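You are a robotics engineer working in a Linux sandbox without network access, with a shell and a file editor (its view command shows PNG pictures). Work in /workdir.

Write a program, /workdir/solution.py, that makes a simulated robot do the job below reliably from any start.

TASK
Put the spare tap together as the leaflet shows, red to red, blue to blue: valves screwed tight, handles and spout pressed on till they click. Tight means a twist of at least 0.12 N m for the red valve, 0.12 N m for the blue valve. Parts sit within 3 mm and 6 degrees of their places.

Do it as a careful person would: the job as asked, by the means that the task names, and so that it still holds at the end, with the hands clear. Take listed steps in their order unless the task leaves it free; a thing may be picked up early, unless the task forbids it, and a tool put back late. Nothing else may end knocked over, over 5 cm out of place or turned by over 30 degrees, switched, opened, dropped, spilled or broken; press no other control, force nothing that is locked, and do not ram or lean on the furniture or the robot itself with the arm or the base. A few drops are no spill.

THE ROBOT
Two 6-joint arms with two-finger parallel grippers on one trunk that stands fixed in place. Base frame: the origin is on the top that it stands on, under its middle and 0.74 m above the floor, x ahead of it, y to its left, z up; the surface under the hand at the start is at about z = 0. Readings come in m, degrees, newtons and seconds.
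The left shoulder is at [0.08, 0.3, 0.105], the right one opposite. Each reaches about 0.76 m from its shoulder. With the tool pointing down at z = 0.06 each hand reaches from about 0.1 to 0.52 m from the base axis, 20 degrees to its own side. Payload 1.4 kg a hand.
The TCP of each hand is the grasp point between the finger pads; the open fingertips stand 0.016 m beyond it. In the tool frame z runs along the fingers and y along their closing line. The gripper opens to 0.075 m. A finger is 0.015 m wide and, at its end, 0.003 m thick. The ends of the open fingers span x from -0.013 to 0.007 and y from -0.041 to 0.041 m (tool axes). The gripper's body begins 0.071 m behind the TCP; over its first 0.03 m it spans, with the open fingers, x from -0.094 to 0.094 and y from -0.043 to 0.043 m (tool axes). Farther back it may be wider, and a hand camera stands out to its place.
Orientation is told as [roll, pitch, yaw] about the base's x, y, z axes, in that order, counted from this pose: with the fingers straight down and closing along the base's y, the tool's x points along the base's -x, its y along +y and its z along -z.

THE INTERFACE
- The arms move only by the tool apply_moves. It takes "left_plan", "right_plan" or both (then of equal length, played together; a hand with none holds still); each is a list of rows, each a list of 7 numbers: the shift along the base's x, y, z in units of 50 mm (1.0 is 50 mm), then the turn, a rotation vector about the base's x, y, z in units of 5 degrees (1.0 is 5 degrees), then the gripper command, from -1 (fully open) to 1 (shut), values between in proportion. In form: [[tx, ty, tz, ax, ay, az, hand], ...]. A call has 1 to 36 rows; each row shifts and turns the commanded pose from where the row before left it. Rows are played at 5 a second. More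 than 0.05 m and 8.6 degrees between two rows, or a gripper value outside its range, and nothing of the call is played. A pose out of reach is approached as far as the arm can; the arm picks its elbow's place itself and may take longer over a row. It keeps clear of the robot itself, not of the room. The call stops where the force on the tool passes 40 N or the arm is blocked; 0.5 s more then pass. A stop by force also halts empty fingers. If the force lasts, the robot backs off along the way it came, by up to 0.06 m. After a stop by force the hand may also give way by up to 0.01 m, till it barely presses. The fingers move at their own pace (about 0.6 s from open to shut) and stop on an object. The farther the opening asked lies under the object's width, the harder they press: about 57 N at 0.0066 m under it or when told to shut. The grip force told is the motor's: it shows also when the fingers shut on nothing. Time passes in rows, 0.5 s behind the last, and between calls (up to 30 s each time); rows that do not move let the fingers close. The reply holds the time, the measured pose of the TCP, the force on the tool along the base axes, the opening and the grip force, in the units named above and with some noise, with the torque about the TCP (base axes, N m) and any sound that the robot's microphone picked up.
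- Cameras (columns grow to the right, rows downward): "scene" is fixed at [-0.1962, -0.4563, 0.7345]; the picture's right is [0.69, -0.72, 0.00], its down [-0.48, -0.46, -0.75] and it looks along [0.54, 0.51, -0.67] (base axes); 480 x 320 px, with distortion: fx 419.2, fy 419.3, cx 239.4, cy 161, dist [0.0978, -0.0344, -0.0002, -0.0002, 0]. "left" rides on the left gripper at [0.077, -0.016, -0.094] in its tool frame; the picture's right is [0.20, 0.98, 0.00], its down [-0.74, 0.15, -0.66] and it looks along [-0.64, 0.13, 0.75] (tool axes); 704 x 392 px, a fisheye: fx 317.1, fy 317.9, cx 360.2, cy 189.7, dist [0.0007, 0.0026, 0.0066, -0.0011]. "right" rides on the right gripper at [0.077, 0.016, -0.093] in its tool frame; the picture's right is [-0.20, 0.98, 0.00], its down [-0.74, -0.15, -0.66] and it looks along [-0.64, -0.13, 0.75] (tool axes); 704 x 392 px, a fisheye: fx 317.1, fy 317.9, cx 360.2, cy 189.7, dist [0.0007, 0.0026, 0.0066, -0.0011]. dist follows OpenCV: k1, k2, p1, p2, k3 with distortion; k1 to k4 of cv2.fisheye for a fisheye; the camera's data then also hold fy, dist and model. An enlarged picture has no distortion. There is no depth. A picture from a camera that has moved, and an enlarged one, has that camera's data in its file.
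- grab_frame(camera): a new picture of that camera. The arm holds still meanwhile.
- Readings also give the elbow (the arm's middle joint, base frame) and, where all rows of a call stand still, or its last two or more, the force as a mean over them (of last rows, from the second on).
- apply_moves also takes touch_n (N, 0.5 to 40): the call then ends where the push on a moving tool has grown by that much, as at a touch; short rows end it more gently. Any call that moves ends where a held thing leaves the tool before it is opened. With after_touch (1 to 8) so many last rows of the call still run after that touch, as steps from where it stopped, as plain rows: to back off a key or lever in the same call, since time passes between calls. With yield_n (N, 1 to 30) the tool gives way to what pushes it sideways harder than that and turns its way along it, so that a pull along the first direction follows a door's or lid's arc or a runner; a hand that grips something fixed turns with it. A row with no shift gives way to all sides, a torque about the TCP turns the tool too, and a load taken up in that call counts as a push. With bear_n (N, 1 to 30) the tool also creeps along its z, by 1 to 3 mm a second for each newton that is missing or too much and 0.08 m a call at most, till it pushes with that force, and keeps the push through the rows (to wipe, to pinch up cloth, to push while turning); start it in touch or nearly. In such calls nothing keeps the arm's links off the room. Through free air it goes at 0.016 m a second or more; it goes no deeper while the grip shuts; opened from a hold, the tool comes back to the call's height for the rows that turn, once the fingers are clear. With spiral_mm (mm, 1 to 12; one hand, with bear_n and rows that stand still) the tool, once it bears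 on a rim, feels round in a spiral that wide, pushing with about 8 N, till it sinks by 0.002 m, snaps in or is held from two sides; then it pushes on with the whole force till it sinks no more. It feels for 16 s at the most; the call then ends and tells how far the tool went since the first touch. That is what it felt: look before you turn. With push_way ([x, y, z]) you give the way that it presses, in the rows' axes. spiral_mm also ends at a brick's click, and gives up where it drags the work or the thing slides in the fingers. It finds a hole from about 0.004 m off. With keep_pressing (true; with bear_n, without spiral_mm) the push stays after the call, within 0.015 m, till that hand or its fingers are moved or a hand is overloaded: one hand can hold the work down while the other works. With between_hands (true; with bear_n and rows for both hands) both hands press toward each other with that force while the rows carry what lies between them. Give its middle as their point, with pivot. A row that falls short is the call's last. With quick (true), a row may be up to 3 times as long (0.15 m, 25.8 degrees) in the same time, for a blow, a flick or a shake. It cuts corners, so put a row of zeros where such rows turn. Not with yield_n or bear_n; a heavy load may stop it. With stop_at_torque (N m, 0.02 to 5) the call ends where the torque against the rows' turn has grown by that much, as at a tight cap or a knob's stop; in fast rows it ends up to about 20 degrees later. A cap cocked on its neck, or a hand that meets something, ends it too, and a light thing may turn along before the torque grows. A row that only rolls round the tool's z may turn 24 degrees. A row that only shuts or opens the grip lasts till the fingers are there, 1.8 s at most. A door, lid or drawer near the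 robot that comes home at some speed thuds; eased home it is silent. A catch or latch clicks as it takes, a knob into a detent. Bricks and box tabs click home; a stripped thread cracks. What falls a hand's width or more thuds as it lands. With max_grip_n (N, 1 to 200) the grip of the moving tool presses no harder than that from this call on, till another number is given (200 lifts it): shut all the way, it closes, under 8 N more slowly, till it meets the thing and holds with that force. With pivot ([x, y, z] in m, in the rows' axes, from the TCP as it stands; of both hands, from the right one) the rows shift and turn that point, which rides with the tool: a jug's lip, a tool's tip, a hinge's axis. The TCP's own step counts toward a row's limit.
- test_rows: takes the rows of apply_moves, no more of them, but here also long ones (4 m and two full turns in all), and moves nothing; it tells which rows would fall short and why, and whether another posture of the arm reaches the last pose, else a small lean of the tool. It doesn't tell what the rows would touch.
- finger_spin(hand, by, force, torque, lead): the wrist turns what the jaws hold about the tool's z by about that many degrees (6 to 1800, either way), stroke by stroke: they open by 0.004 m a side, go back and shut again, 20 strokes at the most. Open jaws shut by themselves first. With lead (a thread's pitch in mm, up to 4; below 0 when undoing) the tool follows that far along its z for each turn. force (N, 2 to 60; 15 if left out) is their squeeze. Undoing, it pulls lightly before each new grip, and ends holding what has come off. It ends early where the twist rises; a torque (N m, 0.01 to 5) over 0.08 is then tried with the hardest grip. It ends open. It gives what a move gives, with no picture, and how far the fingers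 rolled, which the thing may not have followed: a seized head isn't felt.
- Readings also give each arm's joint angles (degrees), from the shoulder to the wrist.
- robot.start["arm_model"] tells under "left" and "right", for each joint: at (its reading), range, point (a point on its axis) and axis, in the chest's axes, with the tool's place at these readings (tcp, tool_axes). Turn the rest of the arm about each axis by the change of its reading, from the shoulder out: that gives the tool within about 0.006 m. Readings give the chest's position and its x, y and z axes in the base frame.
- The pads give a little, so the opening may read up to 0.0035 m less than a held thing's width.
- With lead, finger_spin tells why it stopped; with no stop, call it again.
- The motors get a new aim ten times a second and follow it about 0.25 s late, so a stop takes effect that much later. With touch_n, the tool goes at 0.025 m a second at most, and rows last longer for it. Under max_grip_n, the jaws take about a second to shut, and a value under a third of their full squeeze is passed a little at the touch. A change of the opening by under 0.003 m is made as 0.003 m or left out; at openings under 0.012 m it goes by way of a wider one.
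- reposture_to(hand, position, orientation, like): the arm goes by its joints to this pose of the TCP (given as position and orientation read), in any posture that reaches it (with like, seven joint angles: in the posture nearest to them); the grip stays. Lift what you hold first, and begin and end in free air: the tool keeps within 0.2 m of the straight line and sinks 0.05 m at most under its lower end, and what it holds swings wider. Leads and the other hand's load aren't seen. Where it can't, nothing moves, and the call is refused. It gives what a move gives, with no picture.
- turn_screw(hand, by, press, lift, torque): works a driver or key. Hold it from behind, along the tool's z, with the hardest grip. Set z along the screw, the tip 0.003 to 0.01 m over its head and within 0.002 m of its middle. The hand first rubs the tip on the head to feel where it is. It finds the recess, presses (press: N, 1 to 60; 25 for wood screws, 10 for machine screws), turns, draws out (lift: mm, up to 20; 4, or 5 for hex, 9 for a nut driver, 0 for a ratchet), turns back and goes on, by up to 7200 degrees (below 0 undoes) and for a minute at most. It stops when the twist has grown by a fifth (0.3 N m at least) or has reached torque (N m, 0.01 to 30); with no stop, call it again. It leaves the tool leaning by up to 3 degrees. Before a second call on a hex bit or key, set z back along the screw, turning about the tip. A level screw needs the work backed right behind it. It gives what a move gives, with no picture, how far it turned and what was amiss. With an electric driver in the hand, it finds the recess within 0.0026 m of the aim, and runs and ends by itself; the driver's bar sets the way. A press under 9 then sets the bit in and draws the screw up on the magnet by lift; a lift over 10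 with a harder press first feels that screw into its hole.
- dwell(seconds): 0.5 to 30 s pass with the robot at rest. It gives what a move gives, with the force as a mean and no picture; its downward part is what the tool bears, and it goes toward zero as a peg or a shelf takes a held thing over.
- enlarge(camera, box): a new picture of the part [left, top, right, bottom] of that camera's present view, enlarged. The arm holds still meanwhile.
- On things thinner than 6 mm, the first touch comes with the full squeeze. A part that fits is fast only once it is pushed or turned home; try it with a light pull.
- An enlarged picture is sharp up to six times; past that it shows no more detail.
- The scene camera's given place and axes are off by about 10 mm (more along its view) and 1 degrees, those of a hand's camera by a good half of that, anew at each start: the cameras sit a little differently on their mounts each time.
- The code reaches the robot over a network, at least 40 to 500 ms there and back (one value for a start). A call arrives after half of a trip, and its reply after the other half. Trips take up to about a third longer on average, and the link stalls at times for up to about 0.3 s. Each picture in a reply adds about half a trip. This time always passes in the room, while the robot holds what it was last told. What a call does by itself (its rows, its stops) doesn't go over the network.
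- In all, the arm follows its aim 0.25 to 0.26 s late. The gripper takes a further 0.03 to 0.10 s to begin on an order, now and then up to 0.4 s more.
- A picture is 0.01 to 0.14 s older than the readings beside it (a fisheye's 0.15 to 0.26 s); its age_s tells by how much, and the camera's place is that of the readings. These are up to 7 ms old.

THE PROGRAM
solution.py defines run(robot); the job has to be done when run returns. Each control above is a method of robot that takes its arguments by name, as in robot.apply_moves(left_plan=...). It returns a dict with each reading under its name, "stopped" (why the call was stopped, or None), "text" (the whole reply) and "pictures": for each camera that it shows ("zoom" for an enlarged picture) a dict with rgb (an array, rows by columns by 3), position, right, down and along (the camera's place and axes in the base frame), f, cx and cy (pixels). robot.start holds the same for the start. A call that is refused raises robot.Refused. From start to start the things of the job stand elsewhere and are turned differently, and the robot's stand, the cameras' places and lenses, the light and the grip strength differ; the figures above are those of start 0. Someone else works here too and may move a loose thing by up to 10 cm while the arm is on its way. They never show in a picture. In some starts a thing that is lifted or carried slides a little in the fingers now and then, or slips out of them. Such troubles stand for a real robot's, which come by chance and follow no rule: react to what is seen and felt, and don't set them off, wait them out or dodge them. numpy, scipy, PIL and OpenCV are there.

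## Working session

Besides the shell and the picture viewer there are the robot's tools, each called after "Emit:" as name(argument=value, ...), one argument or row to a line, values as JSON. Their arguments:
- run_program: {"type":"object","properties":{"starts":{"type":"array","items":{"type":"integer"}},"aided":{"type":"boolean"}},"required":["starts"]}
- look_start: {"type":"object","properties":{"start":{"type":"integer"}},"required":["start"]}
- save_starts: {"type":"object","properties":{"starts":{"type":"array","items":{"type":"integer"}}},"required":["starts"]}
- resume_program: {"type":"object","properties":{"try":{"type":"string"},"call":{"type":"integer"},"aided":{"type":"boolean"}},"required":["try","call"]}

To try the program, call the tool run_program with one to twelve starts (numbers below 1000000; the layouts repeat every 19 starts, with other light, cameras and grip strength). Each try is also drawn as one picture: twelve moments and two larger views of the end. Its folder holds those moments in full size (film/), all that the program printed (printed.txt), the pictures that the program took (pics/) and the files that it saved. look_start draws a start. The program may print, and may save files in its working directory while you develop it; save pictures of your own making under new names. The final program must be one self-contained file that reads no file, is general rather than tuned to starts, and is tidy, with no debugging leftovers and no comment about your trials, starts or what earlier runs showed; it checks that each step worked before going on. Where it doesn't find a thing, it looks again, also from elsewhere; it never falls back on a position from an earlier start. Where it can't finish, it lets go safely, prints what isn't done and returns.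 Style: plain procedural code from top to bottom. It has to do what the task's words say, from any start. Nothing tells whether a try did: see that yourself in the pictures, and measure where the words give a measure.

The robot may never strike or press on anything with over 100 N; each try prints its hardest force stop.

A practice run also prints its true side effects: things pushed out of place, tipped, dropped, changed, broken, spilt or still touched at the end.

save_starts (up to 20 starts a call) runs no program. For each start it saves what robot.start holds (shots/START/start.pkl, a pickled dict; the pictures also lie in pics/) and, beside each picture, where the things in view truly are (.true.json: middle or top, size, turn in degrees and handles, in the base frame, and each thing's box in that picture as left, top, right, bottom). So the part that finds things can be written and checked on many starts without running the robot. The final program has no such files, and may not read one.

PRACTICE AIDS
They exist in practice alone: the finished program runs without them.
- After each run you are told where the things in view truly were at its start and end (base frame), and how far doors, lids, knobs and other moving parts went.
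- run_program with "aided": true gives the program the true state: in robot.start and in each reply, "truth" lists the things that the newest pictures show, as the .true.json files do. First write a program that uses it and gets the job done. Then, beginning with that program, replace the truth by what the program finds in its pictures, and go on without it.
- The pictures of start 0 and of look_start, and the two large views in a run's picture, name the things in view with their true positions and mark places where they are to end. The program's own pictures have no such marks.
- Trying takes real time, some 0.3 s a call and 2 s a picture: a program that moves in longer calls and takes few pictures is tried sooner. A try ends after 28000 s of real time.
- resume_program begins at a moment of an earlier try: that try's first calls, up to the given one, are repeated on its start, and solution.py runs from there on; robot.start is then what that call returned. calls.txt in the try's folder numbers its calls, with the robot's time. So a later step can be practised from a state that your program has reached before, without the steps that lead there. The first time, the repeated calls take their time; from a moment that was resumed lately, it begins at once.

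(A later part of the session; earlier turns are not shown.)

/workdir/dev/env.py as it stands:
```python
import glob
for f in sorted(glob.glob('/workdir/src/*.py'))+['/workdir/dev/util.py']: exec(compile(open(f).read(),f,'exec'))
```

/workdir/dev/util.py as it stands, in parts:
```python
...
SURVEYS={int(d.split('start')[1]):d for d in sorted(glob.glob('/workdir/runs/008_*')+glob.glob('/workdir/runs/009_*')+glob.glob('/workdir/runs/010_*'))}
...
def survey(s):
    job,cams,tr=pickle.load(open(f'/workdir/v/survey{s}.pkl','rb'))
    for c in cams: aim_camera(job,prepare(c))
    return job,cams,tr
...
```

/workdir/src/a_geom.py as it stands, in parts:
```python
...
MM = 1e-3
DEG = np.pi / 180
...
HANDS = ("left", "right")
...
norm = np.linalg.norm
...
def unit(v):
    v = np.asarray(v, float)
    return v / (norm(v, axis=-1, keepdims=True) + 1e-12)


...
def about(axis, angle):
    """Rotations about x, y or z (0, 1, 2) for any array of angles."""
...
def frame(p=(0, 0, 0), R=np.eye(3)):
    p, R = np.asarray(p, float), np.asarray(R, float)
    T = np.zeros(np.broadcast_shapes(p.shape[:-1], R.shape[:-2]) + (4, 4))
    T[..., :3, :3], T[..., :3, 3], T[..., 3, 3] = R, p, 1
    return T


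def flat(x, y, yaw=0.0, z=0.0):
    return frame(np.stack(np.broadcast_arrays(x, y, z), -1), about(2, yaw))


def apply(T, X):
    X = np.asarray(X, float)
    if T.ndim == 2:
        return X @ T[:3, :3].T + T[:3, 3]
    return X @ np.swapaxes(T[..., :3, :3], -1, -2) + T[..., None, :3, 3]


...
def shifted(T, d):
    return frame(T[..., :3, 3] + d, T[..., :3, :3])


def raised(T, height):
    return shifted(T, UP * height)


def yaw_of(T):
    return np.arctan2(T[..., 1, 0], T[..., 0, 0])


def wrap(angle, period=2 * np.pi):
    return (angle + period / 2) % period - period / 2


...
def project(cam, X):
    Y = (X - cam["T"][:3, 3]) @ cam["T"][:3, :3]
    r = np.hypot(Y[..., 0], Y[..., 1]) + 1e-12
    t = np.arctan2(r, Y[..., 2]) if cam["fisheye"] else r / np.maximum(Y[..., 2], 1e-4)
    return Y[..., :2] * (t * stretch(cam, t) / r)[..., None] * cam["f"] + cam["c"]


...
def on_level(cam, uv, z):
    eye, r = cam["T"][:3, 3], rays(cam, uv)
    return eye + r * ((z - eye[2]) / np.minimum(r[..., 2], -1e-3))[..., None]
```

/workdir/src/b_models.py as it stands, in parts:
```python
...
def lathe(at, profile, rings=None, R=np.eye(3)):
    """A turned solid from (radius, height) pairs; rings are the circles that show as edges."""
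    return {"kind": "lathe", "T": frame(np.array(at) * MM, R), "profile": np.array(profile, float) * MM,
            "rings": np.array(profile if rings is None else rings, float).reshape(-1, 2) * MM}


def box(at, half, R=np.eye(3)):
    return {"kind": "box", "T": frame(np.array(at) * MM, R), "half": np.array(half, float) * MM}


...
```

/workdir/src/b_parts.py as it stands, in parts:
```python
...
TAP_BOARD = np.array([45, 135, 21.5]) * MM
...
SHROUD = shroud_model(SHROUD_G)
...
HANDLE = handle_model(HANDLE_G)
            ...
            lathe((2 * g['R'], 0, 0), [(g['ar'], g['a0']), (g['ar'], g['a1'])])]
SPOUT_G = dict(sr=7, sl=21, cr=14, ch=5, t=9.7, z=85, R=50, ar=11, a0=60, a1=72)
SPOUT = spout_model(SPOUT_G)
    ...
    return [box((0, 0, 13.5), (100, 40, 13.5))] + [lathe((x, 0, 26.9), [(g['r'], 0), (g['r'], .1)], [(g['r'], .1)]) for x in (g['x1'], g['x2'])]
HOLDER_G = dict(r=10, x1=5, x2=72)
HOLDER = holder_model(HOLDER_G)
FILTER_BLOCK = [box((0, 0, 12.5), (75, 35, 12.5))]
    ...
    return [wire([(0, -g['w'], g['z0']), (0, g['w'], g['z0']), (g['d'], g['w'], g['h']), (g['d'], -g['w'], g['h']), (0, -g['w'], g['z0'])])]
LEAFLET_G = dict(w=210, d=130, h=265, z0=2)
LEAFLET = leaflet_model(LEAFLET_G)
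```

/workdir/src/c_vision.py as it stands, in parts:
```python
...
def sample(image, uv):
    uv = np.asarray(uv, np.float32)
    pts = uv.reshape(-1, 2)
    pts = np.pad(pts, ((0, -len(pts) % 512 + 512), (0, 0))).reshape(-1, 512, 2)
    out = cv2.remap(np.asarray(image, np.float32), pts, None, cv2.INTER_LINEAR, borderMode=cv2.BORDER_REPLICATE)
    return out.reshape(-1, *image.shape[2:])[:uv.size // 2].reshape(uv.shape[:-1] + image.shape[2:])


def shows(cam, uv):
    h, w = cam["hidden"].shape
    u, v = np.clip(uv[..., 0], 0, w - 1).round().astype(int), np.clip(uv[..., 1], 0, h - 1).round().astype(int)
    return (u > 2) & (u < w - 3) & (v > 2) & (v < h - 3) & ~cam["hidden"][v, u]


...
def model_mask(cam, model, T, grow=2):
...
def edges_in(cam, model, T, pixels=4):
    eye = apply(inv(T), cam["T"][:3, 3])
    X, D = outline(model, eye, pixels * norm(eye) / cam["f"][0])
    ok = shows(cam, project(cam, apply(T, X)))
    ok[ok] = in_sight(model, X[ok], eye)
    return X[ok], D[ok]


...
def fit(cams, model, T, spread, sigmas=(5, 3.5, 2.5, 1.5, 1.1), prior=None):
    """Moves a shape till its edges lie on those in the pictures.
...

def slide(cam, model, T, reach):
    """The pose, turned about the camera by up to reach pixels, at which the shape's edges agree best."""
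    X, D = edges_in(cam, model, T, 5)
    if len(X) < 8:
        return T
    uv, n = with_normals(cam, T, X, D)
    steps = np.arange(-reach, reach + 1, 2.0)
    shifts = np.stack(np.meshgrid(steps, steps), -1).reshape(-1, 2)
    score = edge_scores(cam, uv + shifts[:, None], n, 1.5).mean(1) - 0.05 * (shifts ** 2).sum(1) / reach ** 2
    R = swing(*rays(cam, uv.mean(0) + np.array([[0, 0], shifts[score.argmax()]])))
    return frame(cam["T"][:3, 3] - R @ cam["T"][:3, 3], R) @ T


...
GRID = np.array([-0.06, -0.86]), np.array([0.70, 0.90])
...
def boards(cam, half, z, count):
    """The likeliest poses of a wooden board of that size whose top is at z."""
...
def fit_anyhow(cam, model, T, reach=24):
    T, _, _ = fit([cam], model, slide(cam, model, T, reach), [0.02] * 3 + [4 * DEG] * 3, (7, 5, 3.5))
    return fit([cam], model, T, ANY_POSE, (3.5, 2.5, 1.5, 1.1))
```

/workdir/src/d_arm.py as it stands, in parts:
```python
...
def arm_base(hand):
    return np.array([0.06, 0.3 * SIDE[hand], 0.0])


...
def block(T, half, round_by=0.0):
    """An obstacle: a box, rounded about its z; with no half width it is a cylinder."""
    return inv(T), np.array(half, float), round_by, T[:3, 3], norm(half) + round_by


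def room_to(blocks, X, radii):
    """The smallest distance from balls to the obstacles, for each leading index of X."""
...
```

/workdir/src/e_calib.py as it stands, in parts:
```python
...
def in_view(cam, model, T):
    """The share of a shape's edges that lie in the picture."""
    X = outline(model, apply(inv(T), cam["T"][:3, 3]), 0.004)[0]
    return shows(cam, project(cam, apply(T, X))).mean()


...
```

View /workdir/v/a.png

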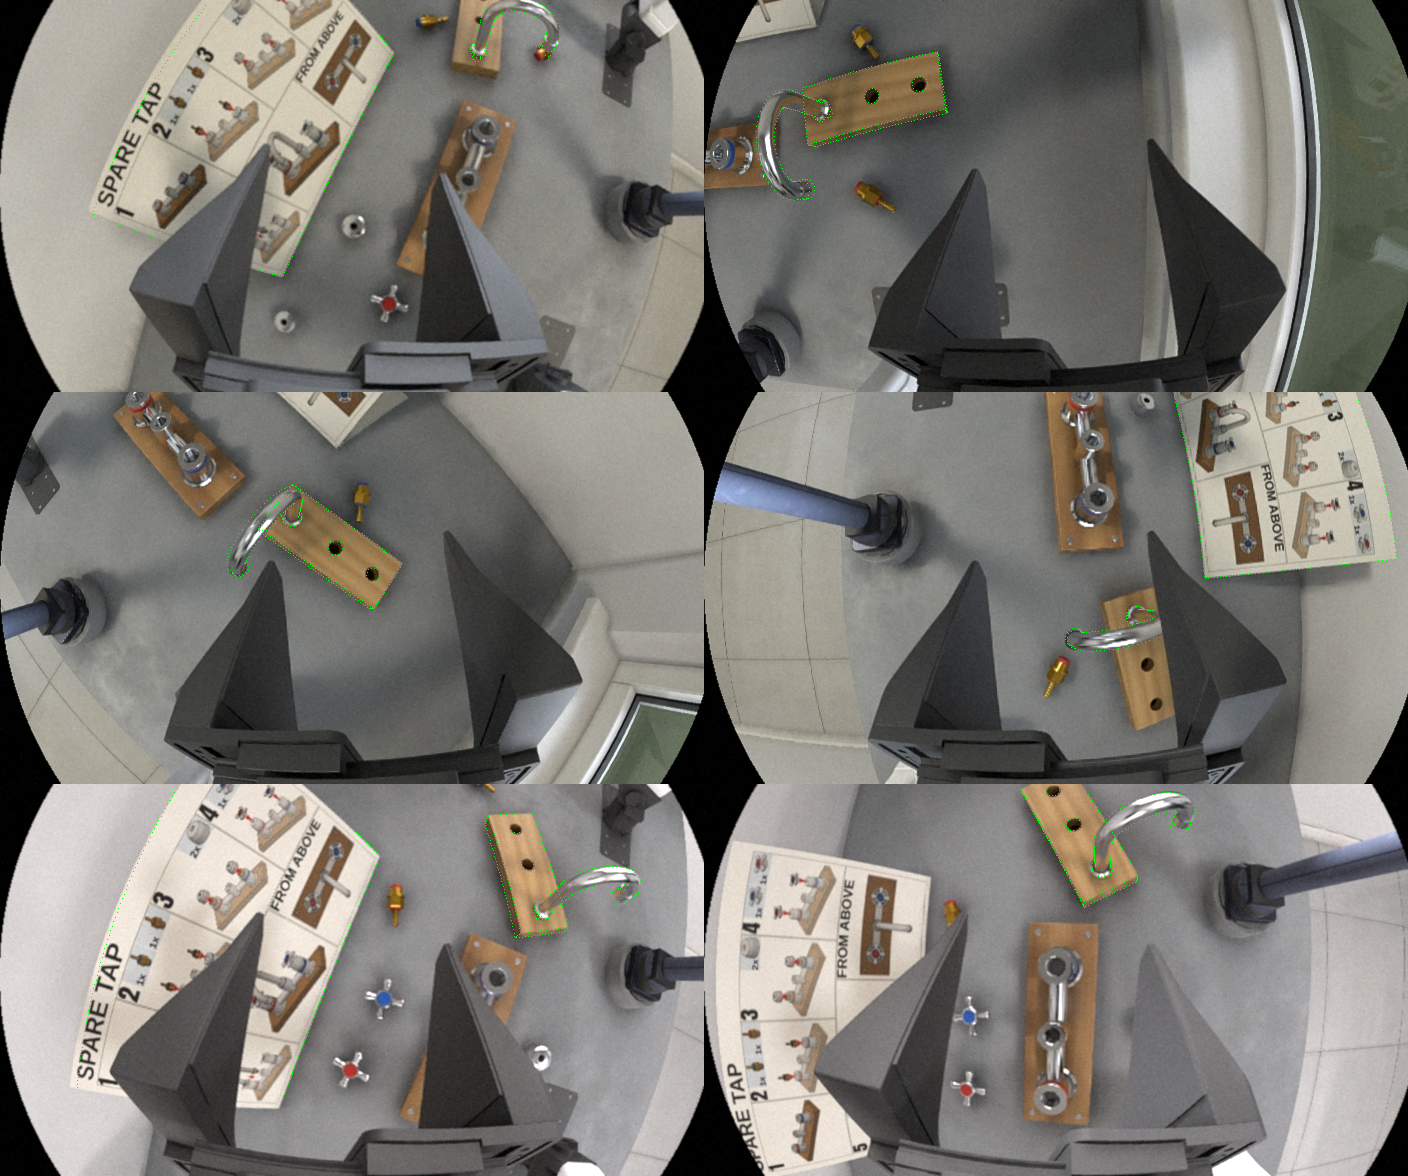

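```bash
cd /workdir; python3 - <<'E'
s=open('src/b_parts.py').read()
s=s.replace("HOLDER_G = dict(r=10, x1=5, x2=72)","HOLDER_G = dict(r=9, x1=5, x2=70)").replace("dict(w=210, d=130, h=265, z0=2)","dict(w=209, d=150, h=263, z0=4)")
s=s.replace("dict(sr=7, sl=21, cr=14, ch=5, t=9.7, z=85, R=50, ar=11, a0=60, a1=72)","dict(sr=7, sl=21, cr=14, ch=3, t=9, z=83, R=50.5, ar=10.5, a0=60, a1=68)")
open('src/b_parts.py','w').write(s)
s=open('src/c_vision.py').read()
s=s.replace('''def slide(cam, model, T, reach):
    """The pose, turned about the camera by up to reach pixels, at which the shape's edges agree best."""
    X, D = edges_in(cam, model, T, 5)
    if len(X) < 8:
        return T
''','''def slide(cam, model, T, reach):
    """How well a shape's edges agree at best, and its pose then, turned about the camera by up to reach pixels."""
    X, D = edges_in(cam, model, T, 4)
    if len(X) < 8:
        return 0.0, T
''').replace('''    return frame(cam["T"][:3, 3] - R @ cam["T"][:3, 3], R) @ T''','''    return score.max() * len(X) / (len(X) + 6), frame(cam["T"][:3, 3] - R @ cam["T"][:3, 3], R) @ T''')
s=s.replace("slide(cam, model, T, reach), [0.02]","slide(cam, model, T, reach)[1], [0.02]")
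open('src/c_vision.py','w').write(s)
E
cat > src/f_find.py <<'E'
# ---------------------------------------------------------------- finding the loose things

def tint(cam, colour):
    """How much each pixel looks like brass, red or blue, from 0 to 1."""
    if colour not in cam:
        red, yellow = cam["red"], cam["yellow"]
        value = {"brass": (yellow - 0.5) / 0.25, "red": (red - 0.3 - 0.5 * np.maximum(yellow, 0)) / 0.25,
                 "blue": (-yellow - 0.4 * red - 0.12) / 0.25}[colour]
        cam[colour] = np.clip(value, 0, 1) * ~cam["blind"]
    return cam[colour]


def blobs(cam, mask, z, smallest, largest):
    """Middles at height z of the patches in a mask whose area (square mm) is within the limits."""
    _, _, stats, middles = cv2.connectedComponentsWithStats((mask & ~cam["hidden"]).astype(np.uint8))
    X = on_level(cam, middles[1:], z)
    area = stats[1:, cv2.CC_STAT_AREA] * (norm(X - cam["T"][:3, 3], axis=1) / cam["f"][0] / MM) ** 2
    return [p for p in X[(area > smallest) & (area < largest)] if on_free_table(cam, p)]


def on_free_table(cam, p):
    u, v = np.clip(project(cam, p).round().astype(int), 0, np.array(cam["hidden"].shape[::-1]) - 1)
    return (GRID[0] < p[:2]).all() and (p[:2] < GRID[1]).all() and unit(p - cam["T"][:3, 3])[2] < -0.35 \
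        and not cam["taken"][v, u]


def mark_taken(job, cam):
    """Notes the pixels in which no loose part is to be expected: the leaflet and the robot's feet."""
    cam["taken"] = np.zeros(cam["hidden"].shape, bool)
    if "leaflet" in job["things"]:
        cam["taken"] |= model_mask(cam, LEAFLET, job["things"]["leaflet"], 0)
    cam["taken"] |= model_mask(cam, [lathe((0, 0, 0), [(55, 0), (55, 70)]), lathe((0, 0, 0), [(25, 0), (25, 400)])], np.eye(4))
    for hand in HANDS:
        cam["taken"] |= model_mask(cam, [box((0, 0, 0), (42, 105, 3)), box((0, 0, 60), (42, 45, 60))], frame(arm_base(hand)))


def on_its_side(x, y, yaw, lean=6 * DEG):
    """A valve that lies with its middle at x, y and its stem toward yaw."""
    return flat(x, y, yaw, 0.012) @ frame(R=about(1, 90 * DEG + lean)) @ frame([0, 0, -0.031])


def on_table(T, z=0.0):
    return flat(*T[:2, 3], yaw_of(T), z)


def valves_in(cam):
    body = [(0, y, z) for y in (-6, 0, 6) for z in (9, 16, 23, 30)] + [(0, 0, z) for z in range(41, 61, 3)]
    beside = [(0, y, z) for y in (-9, 9) for z in (46, 52, 58)] + [(0, y, z) for y in (-17, 17) for z in (8, 28)]
    points = np.array(body + beside + [(0, 0, -6), (0, 0, 68)]) * MM
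    weights = np.r_[np.ones(len(body)), -np.ones(len(beside) + 2)] / len(body)
    marks = np.array([(x, y, z) for x in (-6, 0) for y in (-6, 0, 6) for z in (1, 3, 36)]) * MM
    shifts, yaws = np.arange(-14, 15, 2) * MM, np.arange(0, 360, 10) * DEG
    brass = cv2.morphologyEx((tint(cam, "brass") > 0.5).astype(np.uint8), cv2.MORPH_CLOSE, np.ones((3, 3))) > 0
    found = []
    for p in blobs(cam, brass, 0.012, 150, 1500):
        T = on_its_side(*np.meshgrid(p[0] + shifts, p[1] + shifts, yaws)).reshape(-1, 4, 4)
        score = sample(tint(cam, "brass"), project(cam, apply(T, points))) @ weights
        at_marks = project(cam, apply(T, marks))
        marked = {colour: sample(tint(cam, colour), at_marks).mean(1) for colour in COLOURS}
        k = (score + 0.5 * np.maximum(*marked.values())).argmax()
        colour = max(COLOURS, key=lambda c: marked[c][k])
        if score[k] > 0.45:
            found.append({"T": T[k], "colour": colour, "score": score[k] * min(1.0, 0.2 + 4 * marked[colour][k])})
    return found


def handles_in(cam):
    found = []
    for colour in COLOURS:
        for p in blobs(cam, tint(cam, colour) > 0.5, 0.026, 90, 330):
            around = project(cam, p + 0.016 * about(2, np.arange(0, 360, 15) * DEG)[..., 0])
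            if sample(tint(cam, "brass") + tint(cam, colour), around).mean() < 0.06:
                score, T = max((slide(cam, HANDLE, flat(*p[:2], yaw), 2) for yaw in np.arange(0, 90, 9) * DEG),
                               key=lambda pair: pair[0])
                found.append({"T": on_table(T), "colour": colour, "score": 0.4 + score})
    return found


def shrouds_in(cam):
    """Looks for the dark hole in a shroud's top, with bare grey table round about."""
    circle = about(2, np.arange(0, 360, 22.5) * DEG)[..., 0]
    width = int(0.016 * cam["f"][0] / max(cam["T"][2, 3] - 0.027, 0.05)) | 1
    light = cv2.GaussianBlur(cam["light"], (0, 0), width / 14)
    hollow = cv2.morphologyEx(light, cv2.MORPH_BLACKHAT, cv2.getStructuringElement(cv2.MORPH_ELLIPSE, (width, width)))
    v, u = np.nonzero((hollow > 0.25) & (light == cv2.erode(light, np.ones((5, 5)))) & ~cam["hidden"])
    steps = np.arange(-3, 4) * MM
    nearby = np.stack(np.meshgrid(steps, steps, 0), -1).reshape(-1, 1, 3)
    found = []
    for p in on_level(cam, np.c_[u, v], 0.027):
        if not on_free_table(cam, p):
            continue
        hole, top = (sample(cam["light"], project(cam, p + nearby + r * circle)) for r in (0.003, 0.008))
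        contrast = np.percentile(top, 30, axis=1) - hole.mean(1)
        p = p + nearby[contrast.argmax(), 0]
        around = project(cam, np.vstack([p + r * circle for r in (0.011, 0.03, 0.04)]))
        light, red, yellow = (sample(cam[name], around) for name in ("light", "red", "yellow"))
        grey = (np.abs(red) < 0.12) & (np.abs(yellow) < 0.15)
        even = np.abs(light[16:] - np.median(light[16:])) < 0.25
        if contrast.max() > 0.2 and grey[:16].mean() > 0.7 and (grey[16:] & even).mean() > 0.5:
            score, T = slide(cam, SHROUD, flat(*p[:2]), 2)
            found.append({"T": flat(*p[:2]), "colour": None, "score": min(contrast.max(), 0.6) + score})
    return [one for one in found if one is max((other for other in found if apart(one["T"], other["T"]) < 0.02),
                                               key=lambda other: other["score"])]


def apart(A, B):
    return norm(A[:3, 3] - B[:3, 3])


FINDERS = {"valve": valves_in, "handle": handles_in, "shroud": shrouds_in}
MIDDLES = {"valve": frame([0, 0, 0.031]), "handle": frame([0, 0, 0.014]), "shroud": frame([0, 0, 0.014])}
COLOURS = ("red", "blue")


def agreed(job, cams, kind):
    """The things of one kind on which the pictures agree, the surest first."""
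    seen = [{**one, "at": one["T"] @ MIDDLES[kind]} for cam in cams for one in FINDERS[kind](cam)]
    seen = [one for one in seen if room_to(fixtures(job), one["at"][None, :3, 3], 0.0) > 0]
    found = []
    while seen:
        best = max(seen, key=lambda one: one["score"])
        same = [one for one in seen if apart(one["at"], best["at"]) < 0.025]
        seen = [one for one in seen if apart(one["at"], best["at"]) >= 0.025]
        views = sum(shows(cam, project(cam, best["at"][:3, 3] + 0.02 * np.r_[np.eye(3), -np.eye(3)])).all()
                    and on_free_table(cam, best["at"][:3, 3]) for cam in cams)
        votes = sum(one["score"] for one in same if one["colour"] == best["colour"])
        middle = np.average([one["at"][:3, 3] for one in same], 0, [one["score"] ** 2 for one in same])
        found.append({**best, "T": shifted(best["T"], middle - best["at"][:3, 3]),
                      "score": votes / (max(views, len(same)) + 1) ** 0.7})
    return sorted(found, key=lambda one: -one["score"])


def find_board(job, cams, model):
    """The pose of a wooden block other than the tap's board, or None."""
    half, tried = model[0]["half"], []
    for cam in cams:
        for T in boards(cam, half[:2], 2 * half[2], 3):
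            if room_to(fixtures(job), raised(T, 0.01)[None, :3, 3], 0.0) > 0.02 and on_free_table(cam, T[:3, 3]):
                for turn in (0, np.pi)[:len(model)]:
                    fitted, quality, _ = fit([cam], model, T @ flat(0, 0, turn), ON_TABLE, (7, 5, 3, 1.5))
                    tried.append((quality * in_view(cam, model, fitted) ** 0.5, on_table(fitted)))
    scores = [sum(q ** 4 for q, B in tried if apart(A, B) < 0.015) * quality for quality, A in tried]
    return tried[np.argmax(scores)][1] if tried and tried[np.argmax(scores)][0] > 0.5 else None


ON_TABLE = [0.02, 0.02, 0.003, 0.7 * DEG, 0.7 * DEG, 8 * DEG]


def find_leaflet(cams):
    """The pose of the leaflet's easel: paper that is lighter and warmer than what lies round it."""
    rim = [(0, y, 0, 1) for y in np.linspace(-0.19, 0.19, 10)]
    rim += [(s, side * 0.209, -side, 0) for side in (-1, 1) for s in np.linspace(0.02, 0.2, 6)]
    slope = np.array([0.5, 0, 0.866])
    edge, inward = (np.array([s * slope + [0, y, 0] for s, y in pairs])
                    for pairs in ([r[:2] for r in rim], [(r[3], r[2]) for r in rim]))
    T = flat(*np.meshgrid(np.arange(0.36, 0.58, 0.008), np.arange(-0.45, 0.5, 0.008), np.arange(-9, 10, 3) * DEG)).reshape(-1, 4, 4)
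    score = 0
    for cam in cams:
        paper = cv2.dilate(cam["light"] + 2 * np.minimum(cam["yellow"], 0.12), np.ones((3, 3)))
        a, b = (project(cam, apply(T, edge + s * inward)) for s in (0.008, -0.012))
        score += (np.clip(sample(paper, a) - sample(paper, b), -0.3, 0.3) * (shows(cam, a) & shows(cam, b))).sum(1)
    return on_table(fit(cams, LEAFLET, T[score.argmax()], ON_TABLE, (7, 5, 3))[0])


def find_spout(cams, holder):
    """The spout that stands in the hole at one end of its holder."""
    poses = [holder @ flat(x, 0, yaw, 0.027) for x in (-0.07, 0.07) for yaw in np.arange(0, 360, 10) * DEG]
    cams = [cam for cam in cams if in_view(cam, HOLDER, holder) > 0.4]
    scores = [sum(slide(cam, SPOUT, T, 6)[0] ** 2 for cam in cams) for T in poses]
    T, quality, _ = fit(cams, SPOUT, poses[np.argmax(scores)], [0.005, 0.005, 0.002, 2 * DEG, 2 * DEG, 8 * DEG], (5, 3.5, 2.5))
    return T, quality


def fixtures(job):
    """Obstacles for the tap, the holder and the other job's kit."""
    things, blocks = job["things"], [block(job["tap"], TAP_BOARD)]
    if "holder" in things:
        blocks.append(block(things["holder"], (0.1, 0.04, 0.027)))
    if "kit" in things:
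        blocks += [block(things["kit"] @ flat(*at), half) for at, half in KIT]
    return blocks


KIT = [((0, 0), (0.075, 0.035, 0.027)), ((-0.04, 0), (0.012, 0.012, 0.063)), ((-0.13, 0), (0.016, 0.016, 0.023)),
       ((0.027, -0.032, 60 * DEG), (0.046, 0.013, 0.17)), ((0.05, 0.375), (0.21, 0.3, 0.105)), ((0.25, 0.26), (0.12, 0.3, 0.27))]


E
cat > dev/t17.py <<'E'
exec(open('dev/env.py').read())
for s in map(int,sys.argv[1:]) if sys.argv[1:] else sorted(SURVEYS):
    job,cams,tr=survey(s); job['things']=th={}; t0=time.time()
    def err(name,T,M=np.eye(4)):
        p=(T@M)[:2,3]; c=[t for t in tr if t['name']==name]
        return round(min(norm(p-t['centre'][:2]) for t in c)*1000) if c and T is not None else '?'
    th['leaflet']=find_leaflet(cams); o=['leaf',err('tap leaflet',th['leaflet'],flat(.0965,0))]; t1=time.time()
    for c in cams: mark_taken(job,c)
    T=find_board(job,cams,HOLDER)
    if T is not None:
        th['holder']=T; S,q=find_spout(cams,T); o+=['hold',err('valve holder',T),'spout',err('swan spout',S,flat(.0515,0)),round(q,2)]
    T=find_board(job,cams,FILTER_BLOCK)
    if T is not None:
        th['kit']=flat(*T[:2,3],wrap(yaw_of(T),np.pi)); o+=['kit',err('spout holder',T)]
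    t2=time.time()
    for k,n in(('valve','%s valve'),('handle','%s cross handle'),('shroud','valve shroud')):
        o+=['|',k[0]]+[f"{err(n%f['colour'] if f['colour'] else n,f['T'],MIDDLES[k])}:{f['score']:.2f}" for f in agreed(job,cams,k)[:4]]
    print(s,*o,'t %.0f %.0f %.0f'%(t1-t0,t2-t1,time.time()-t2),flush=True)
E
python3 dev/t17.py
```

```text
0 leaf 8 hold 9 spout 5 0.64 kit 12 | v 6:1.12 2:1.02 | h 7:1.25 9:0.78 | s 7:1.48 10:1.00 294:0.23 155:0.20 t 1 4 1
1 leaf 13 hold 6 spout 6 0.65 kit 17 | v 8:1.10 3:0.36 | h 9:1.08 13:0.99 | s 14:1.02 14:0.80 105:0.33 103:0.20 t 1 4 1
2 leaf 9 hold 10 spout 8 0.69 kit 4 | v 10:1.30 11:0.60 | h 3:0.62 | s 6:1.03 5:0.79 354:0.29 361:0.23 t 1 4 0
3 leaf 17 kit 25 | v 12:0.76 | h 10:1.24 14:1.18 | s 11:1.46 5:1.42 98:0.53 373:0.26 t 1 3 1
4 leaf 11 hold 13 spout 10 0.66 kit 7 | v 7:1.33 6:0.91 | h 6:0.90 5:0.61 | s 6:1.05 6:1.03 615:0.23 t 1 4 1
5 leaf 3 hold 1 spout 1 0.74 kit 3 | v 1:1.07 1:1.04 | h 2:1.12 2:0.89 | s 2:1.59 2:1.06 87:0.26 257:0.18 t 1 3 1
6 leaf 15 hold 5 spout 3 0.67 kit 20 | v 7:0.98 9:0.72 | h 13:0.97 10:0.89 | s 15:0.64 16:0.58 215:0.42 105:0.39 t 1 3 1
7 leaf 15 hold 11 spout 10 0.69 kit 20 | v 9:1.13 9:0.85 | h 14:1.30 20:0.57 | s 14:1.30 16:1.25 229:0.07 t 1 3 1
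8 leaf 7 hold 2 spout 4 0.67 kit 6 | v 4:1.38 14:0.73 | h 5:1.49 7:1.06 | s 5:1.68 6:1.64 408:0.38 272:0.31 t 1 3 1
9 leaf 19 hold 7 spout 8 0.65 kit 26 | v 11:1.32 6:1.21 | h 16:1.33 19:1.20 | s 13:1.36 20:0.67 306:0.19 205:0.10 t 1 4 1
10 leaf 11 hold 12 spout 11 0.67 kit 14 | v 11:1.32 12:0.66 174:0.10 | h 12:0.65 13:0.44 603:0.13 | s 12:1.21 13:1.10 124:0.16 228:0.15 t 1 4 1
11 leaf 16 hold 9 spout 9 0.7 kit 22 | v 11:1.23 11:0.77 | h 14:1.22 14:1.20 | s 19:1.05 11:0.83 284:0.31 477:0.19 t 1 4 1
12 leaf 4 hold 2 spout 2 0.63 kit 3 | v 1:1.26 2:1.04 | h 4:0.85 5:0.76 | s 4:1.33 4:1.06 164:0.20 255:0.09 t 1 4 1
13 leaf 32 hold 27 spout 21 0.72 kit 29 | v 24:1.15 24:0.79 | h 23:1.11 16:1.06 | s 9:1.47 16:1.28 465:0.38 403:0.26 t 1 3 1
14 leaf 3 hold 6 spout 5 0.65 kit 1 | v 6:1.33 4:1.01 35:0.17 | h 1:1.09 5:0.46 | s 3:1.52 1:0.60 249:0.18 269:0.05 t 1 4 1
15 leaf 13 hold 15 spout 67 0.56 kit 12 | v 14:1.43 12:0.90 | h 13:0.51 13:0.19 | s 13:1.53 13:0.58 246:0.41 108:0.22 t 1 3 1
16 leaf 7 hold 6 spout 4 0.64 kit 11 | v 1:1.44 6:0.94 | h 5:0.98 4:0.43 | s 9:0.62 6:0.52 178:0.23 601:0.22 t 1 3 1
17 leaf 13 hold 9 spout 9 0.7 kit 20 | v 9:1.36 9:0.49 | h 13:1.08 16:0.39 493:0.18 | s 11:1.41 14:0.85 100:0.22 96:0.16 t 1 4 1
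18 leaf 13 hold 8 spout 8 0.66 kit 16 | v 10:1.11 12:0.60 | h 4:1.40 10:1.25 | s 6:1.55 15:1.02 351:0.22 148:0.21 t 1 3 1
```

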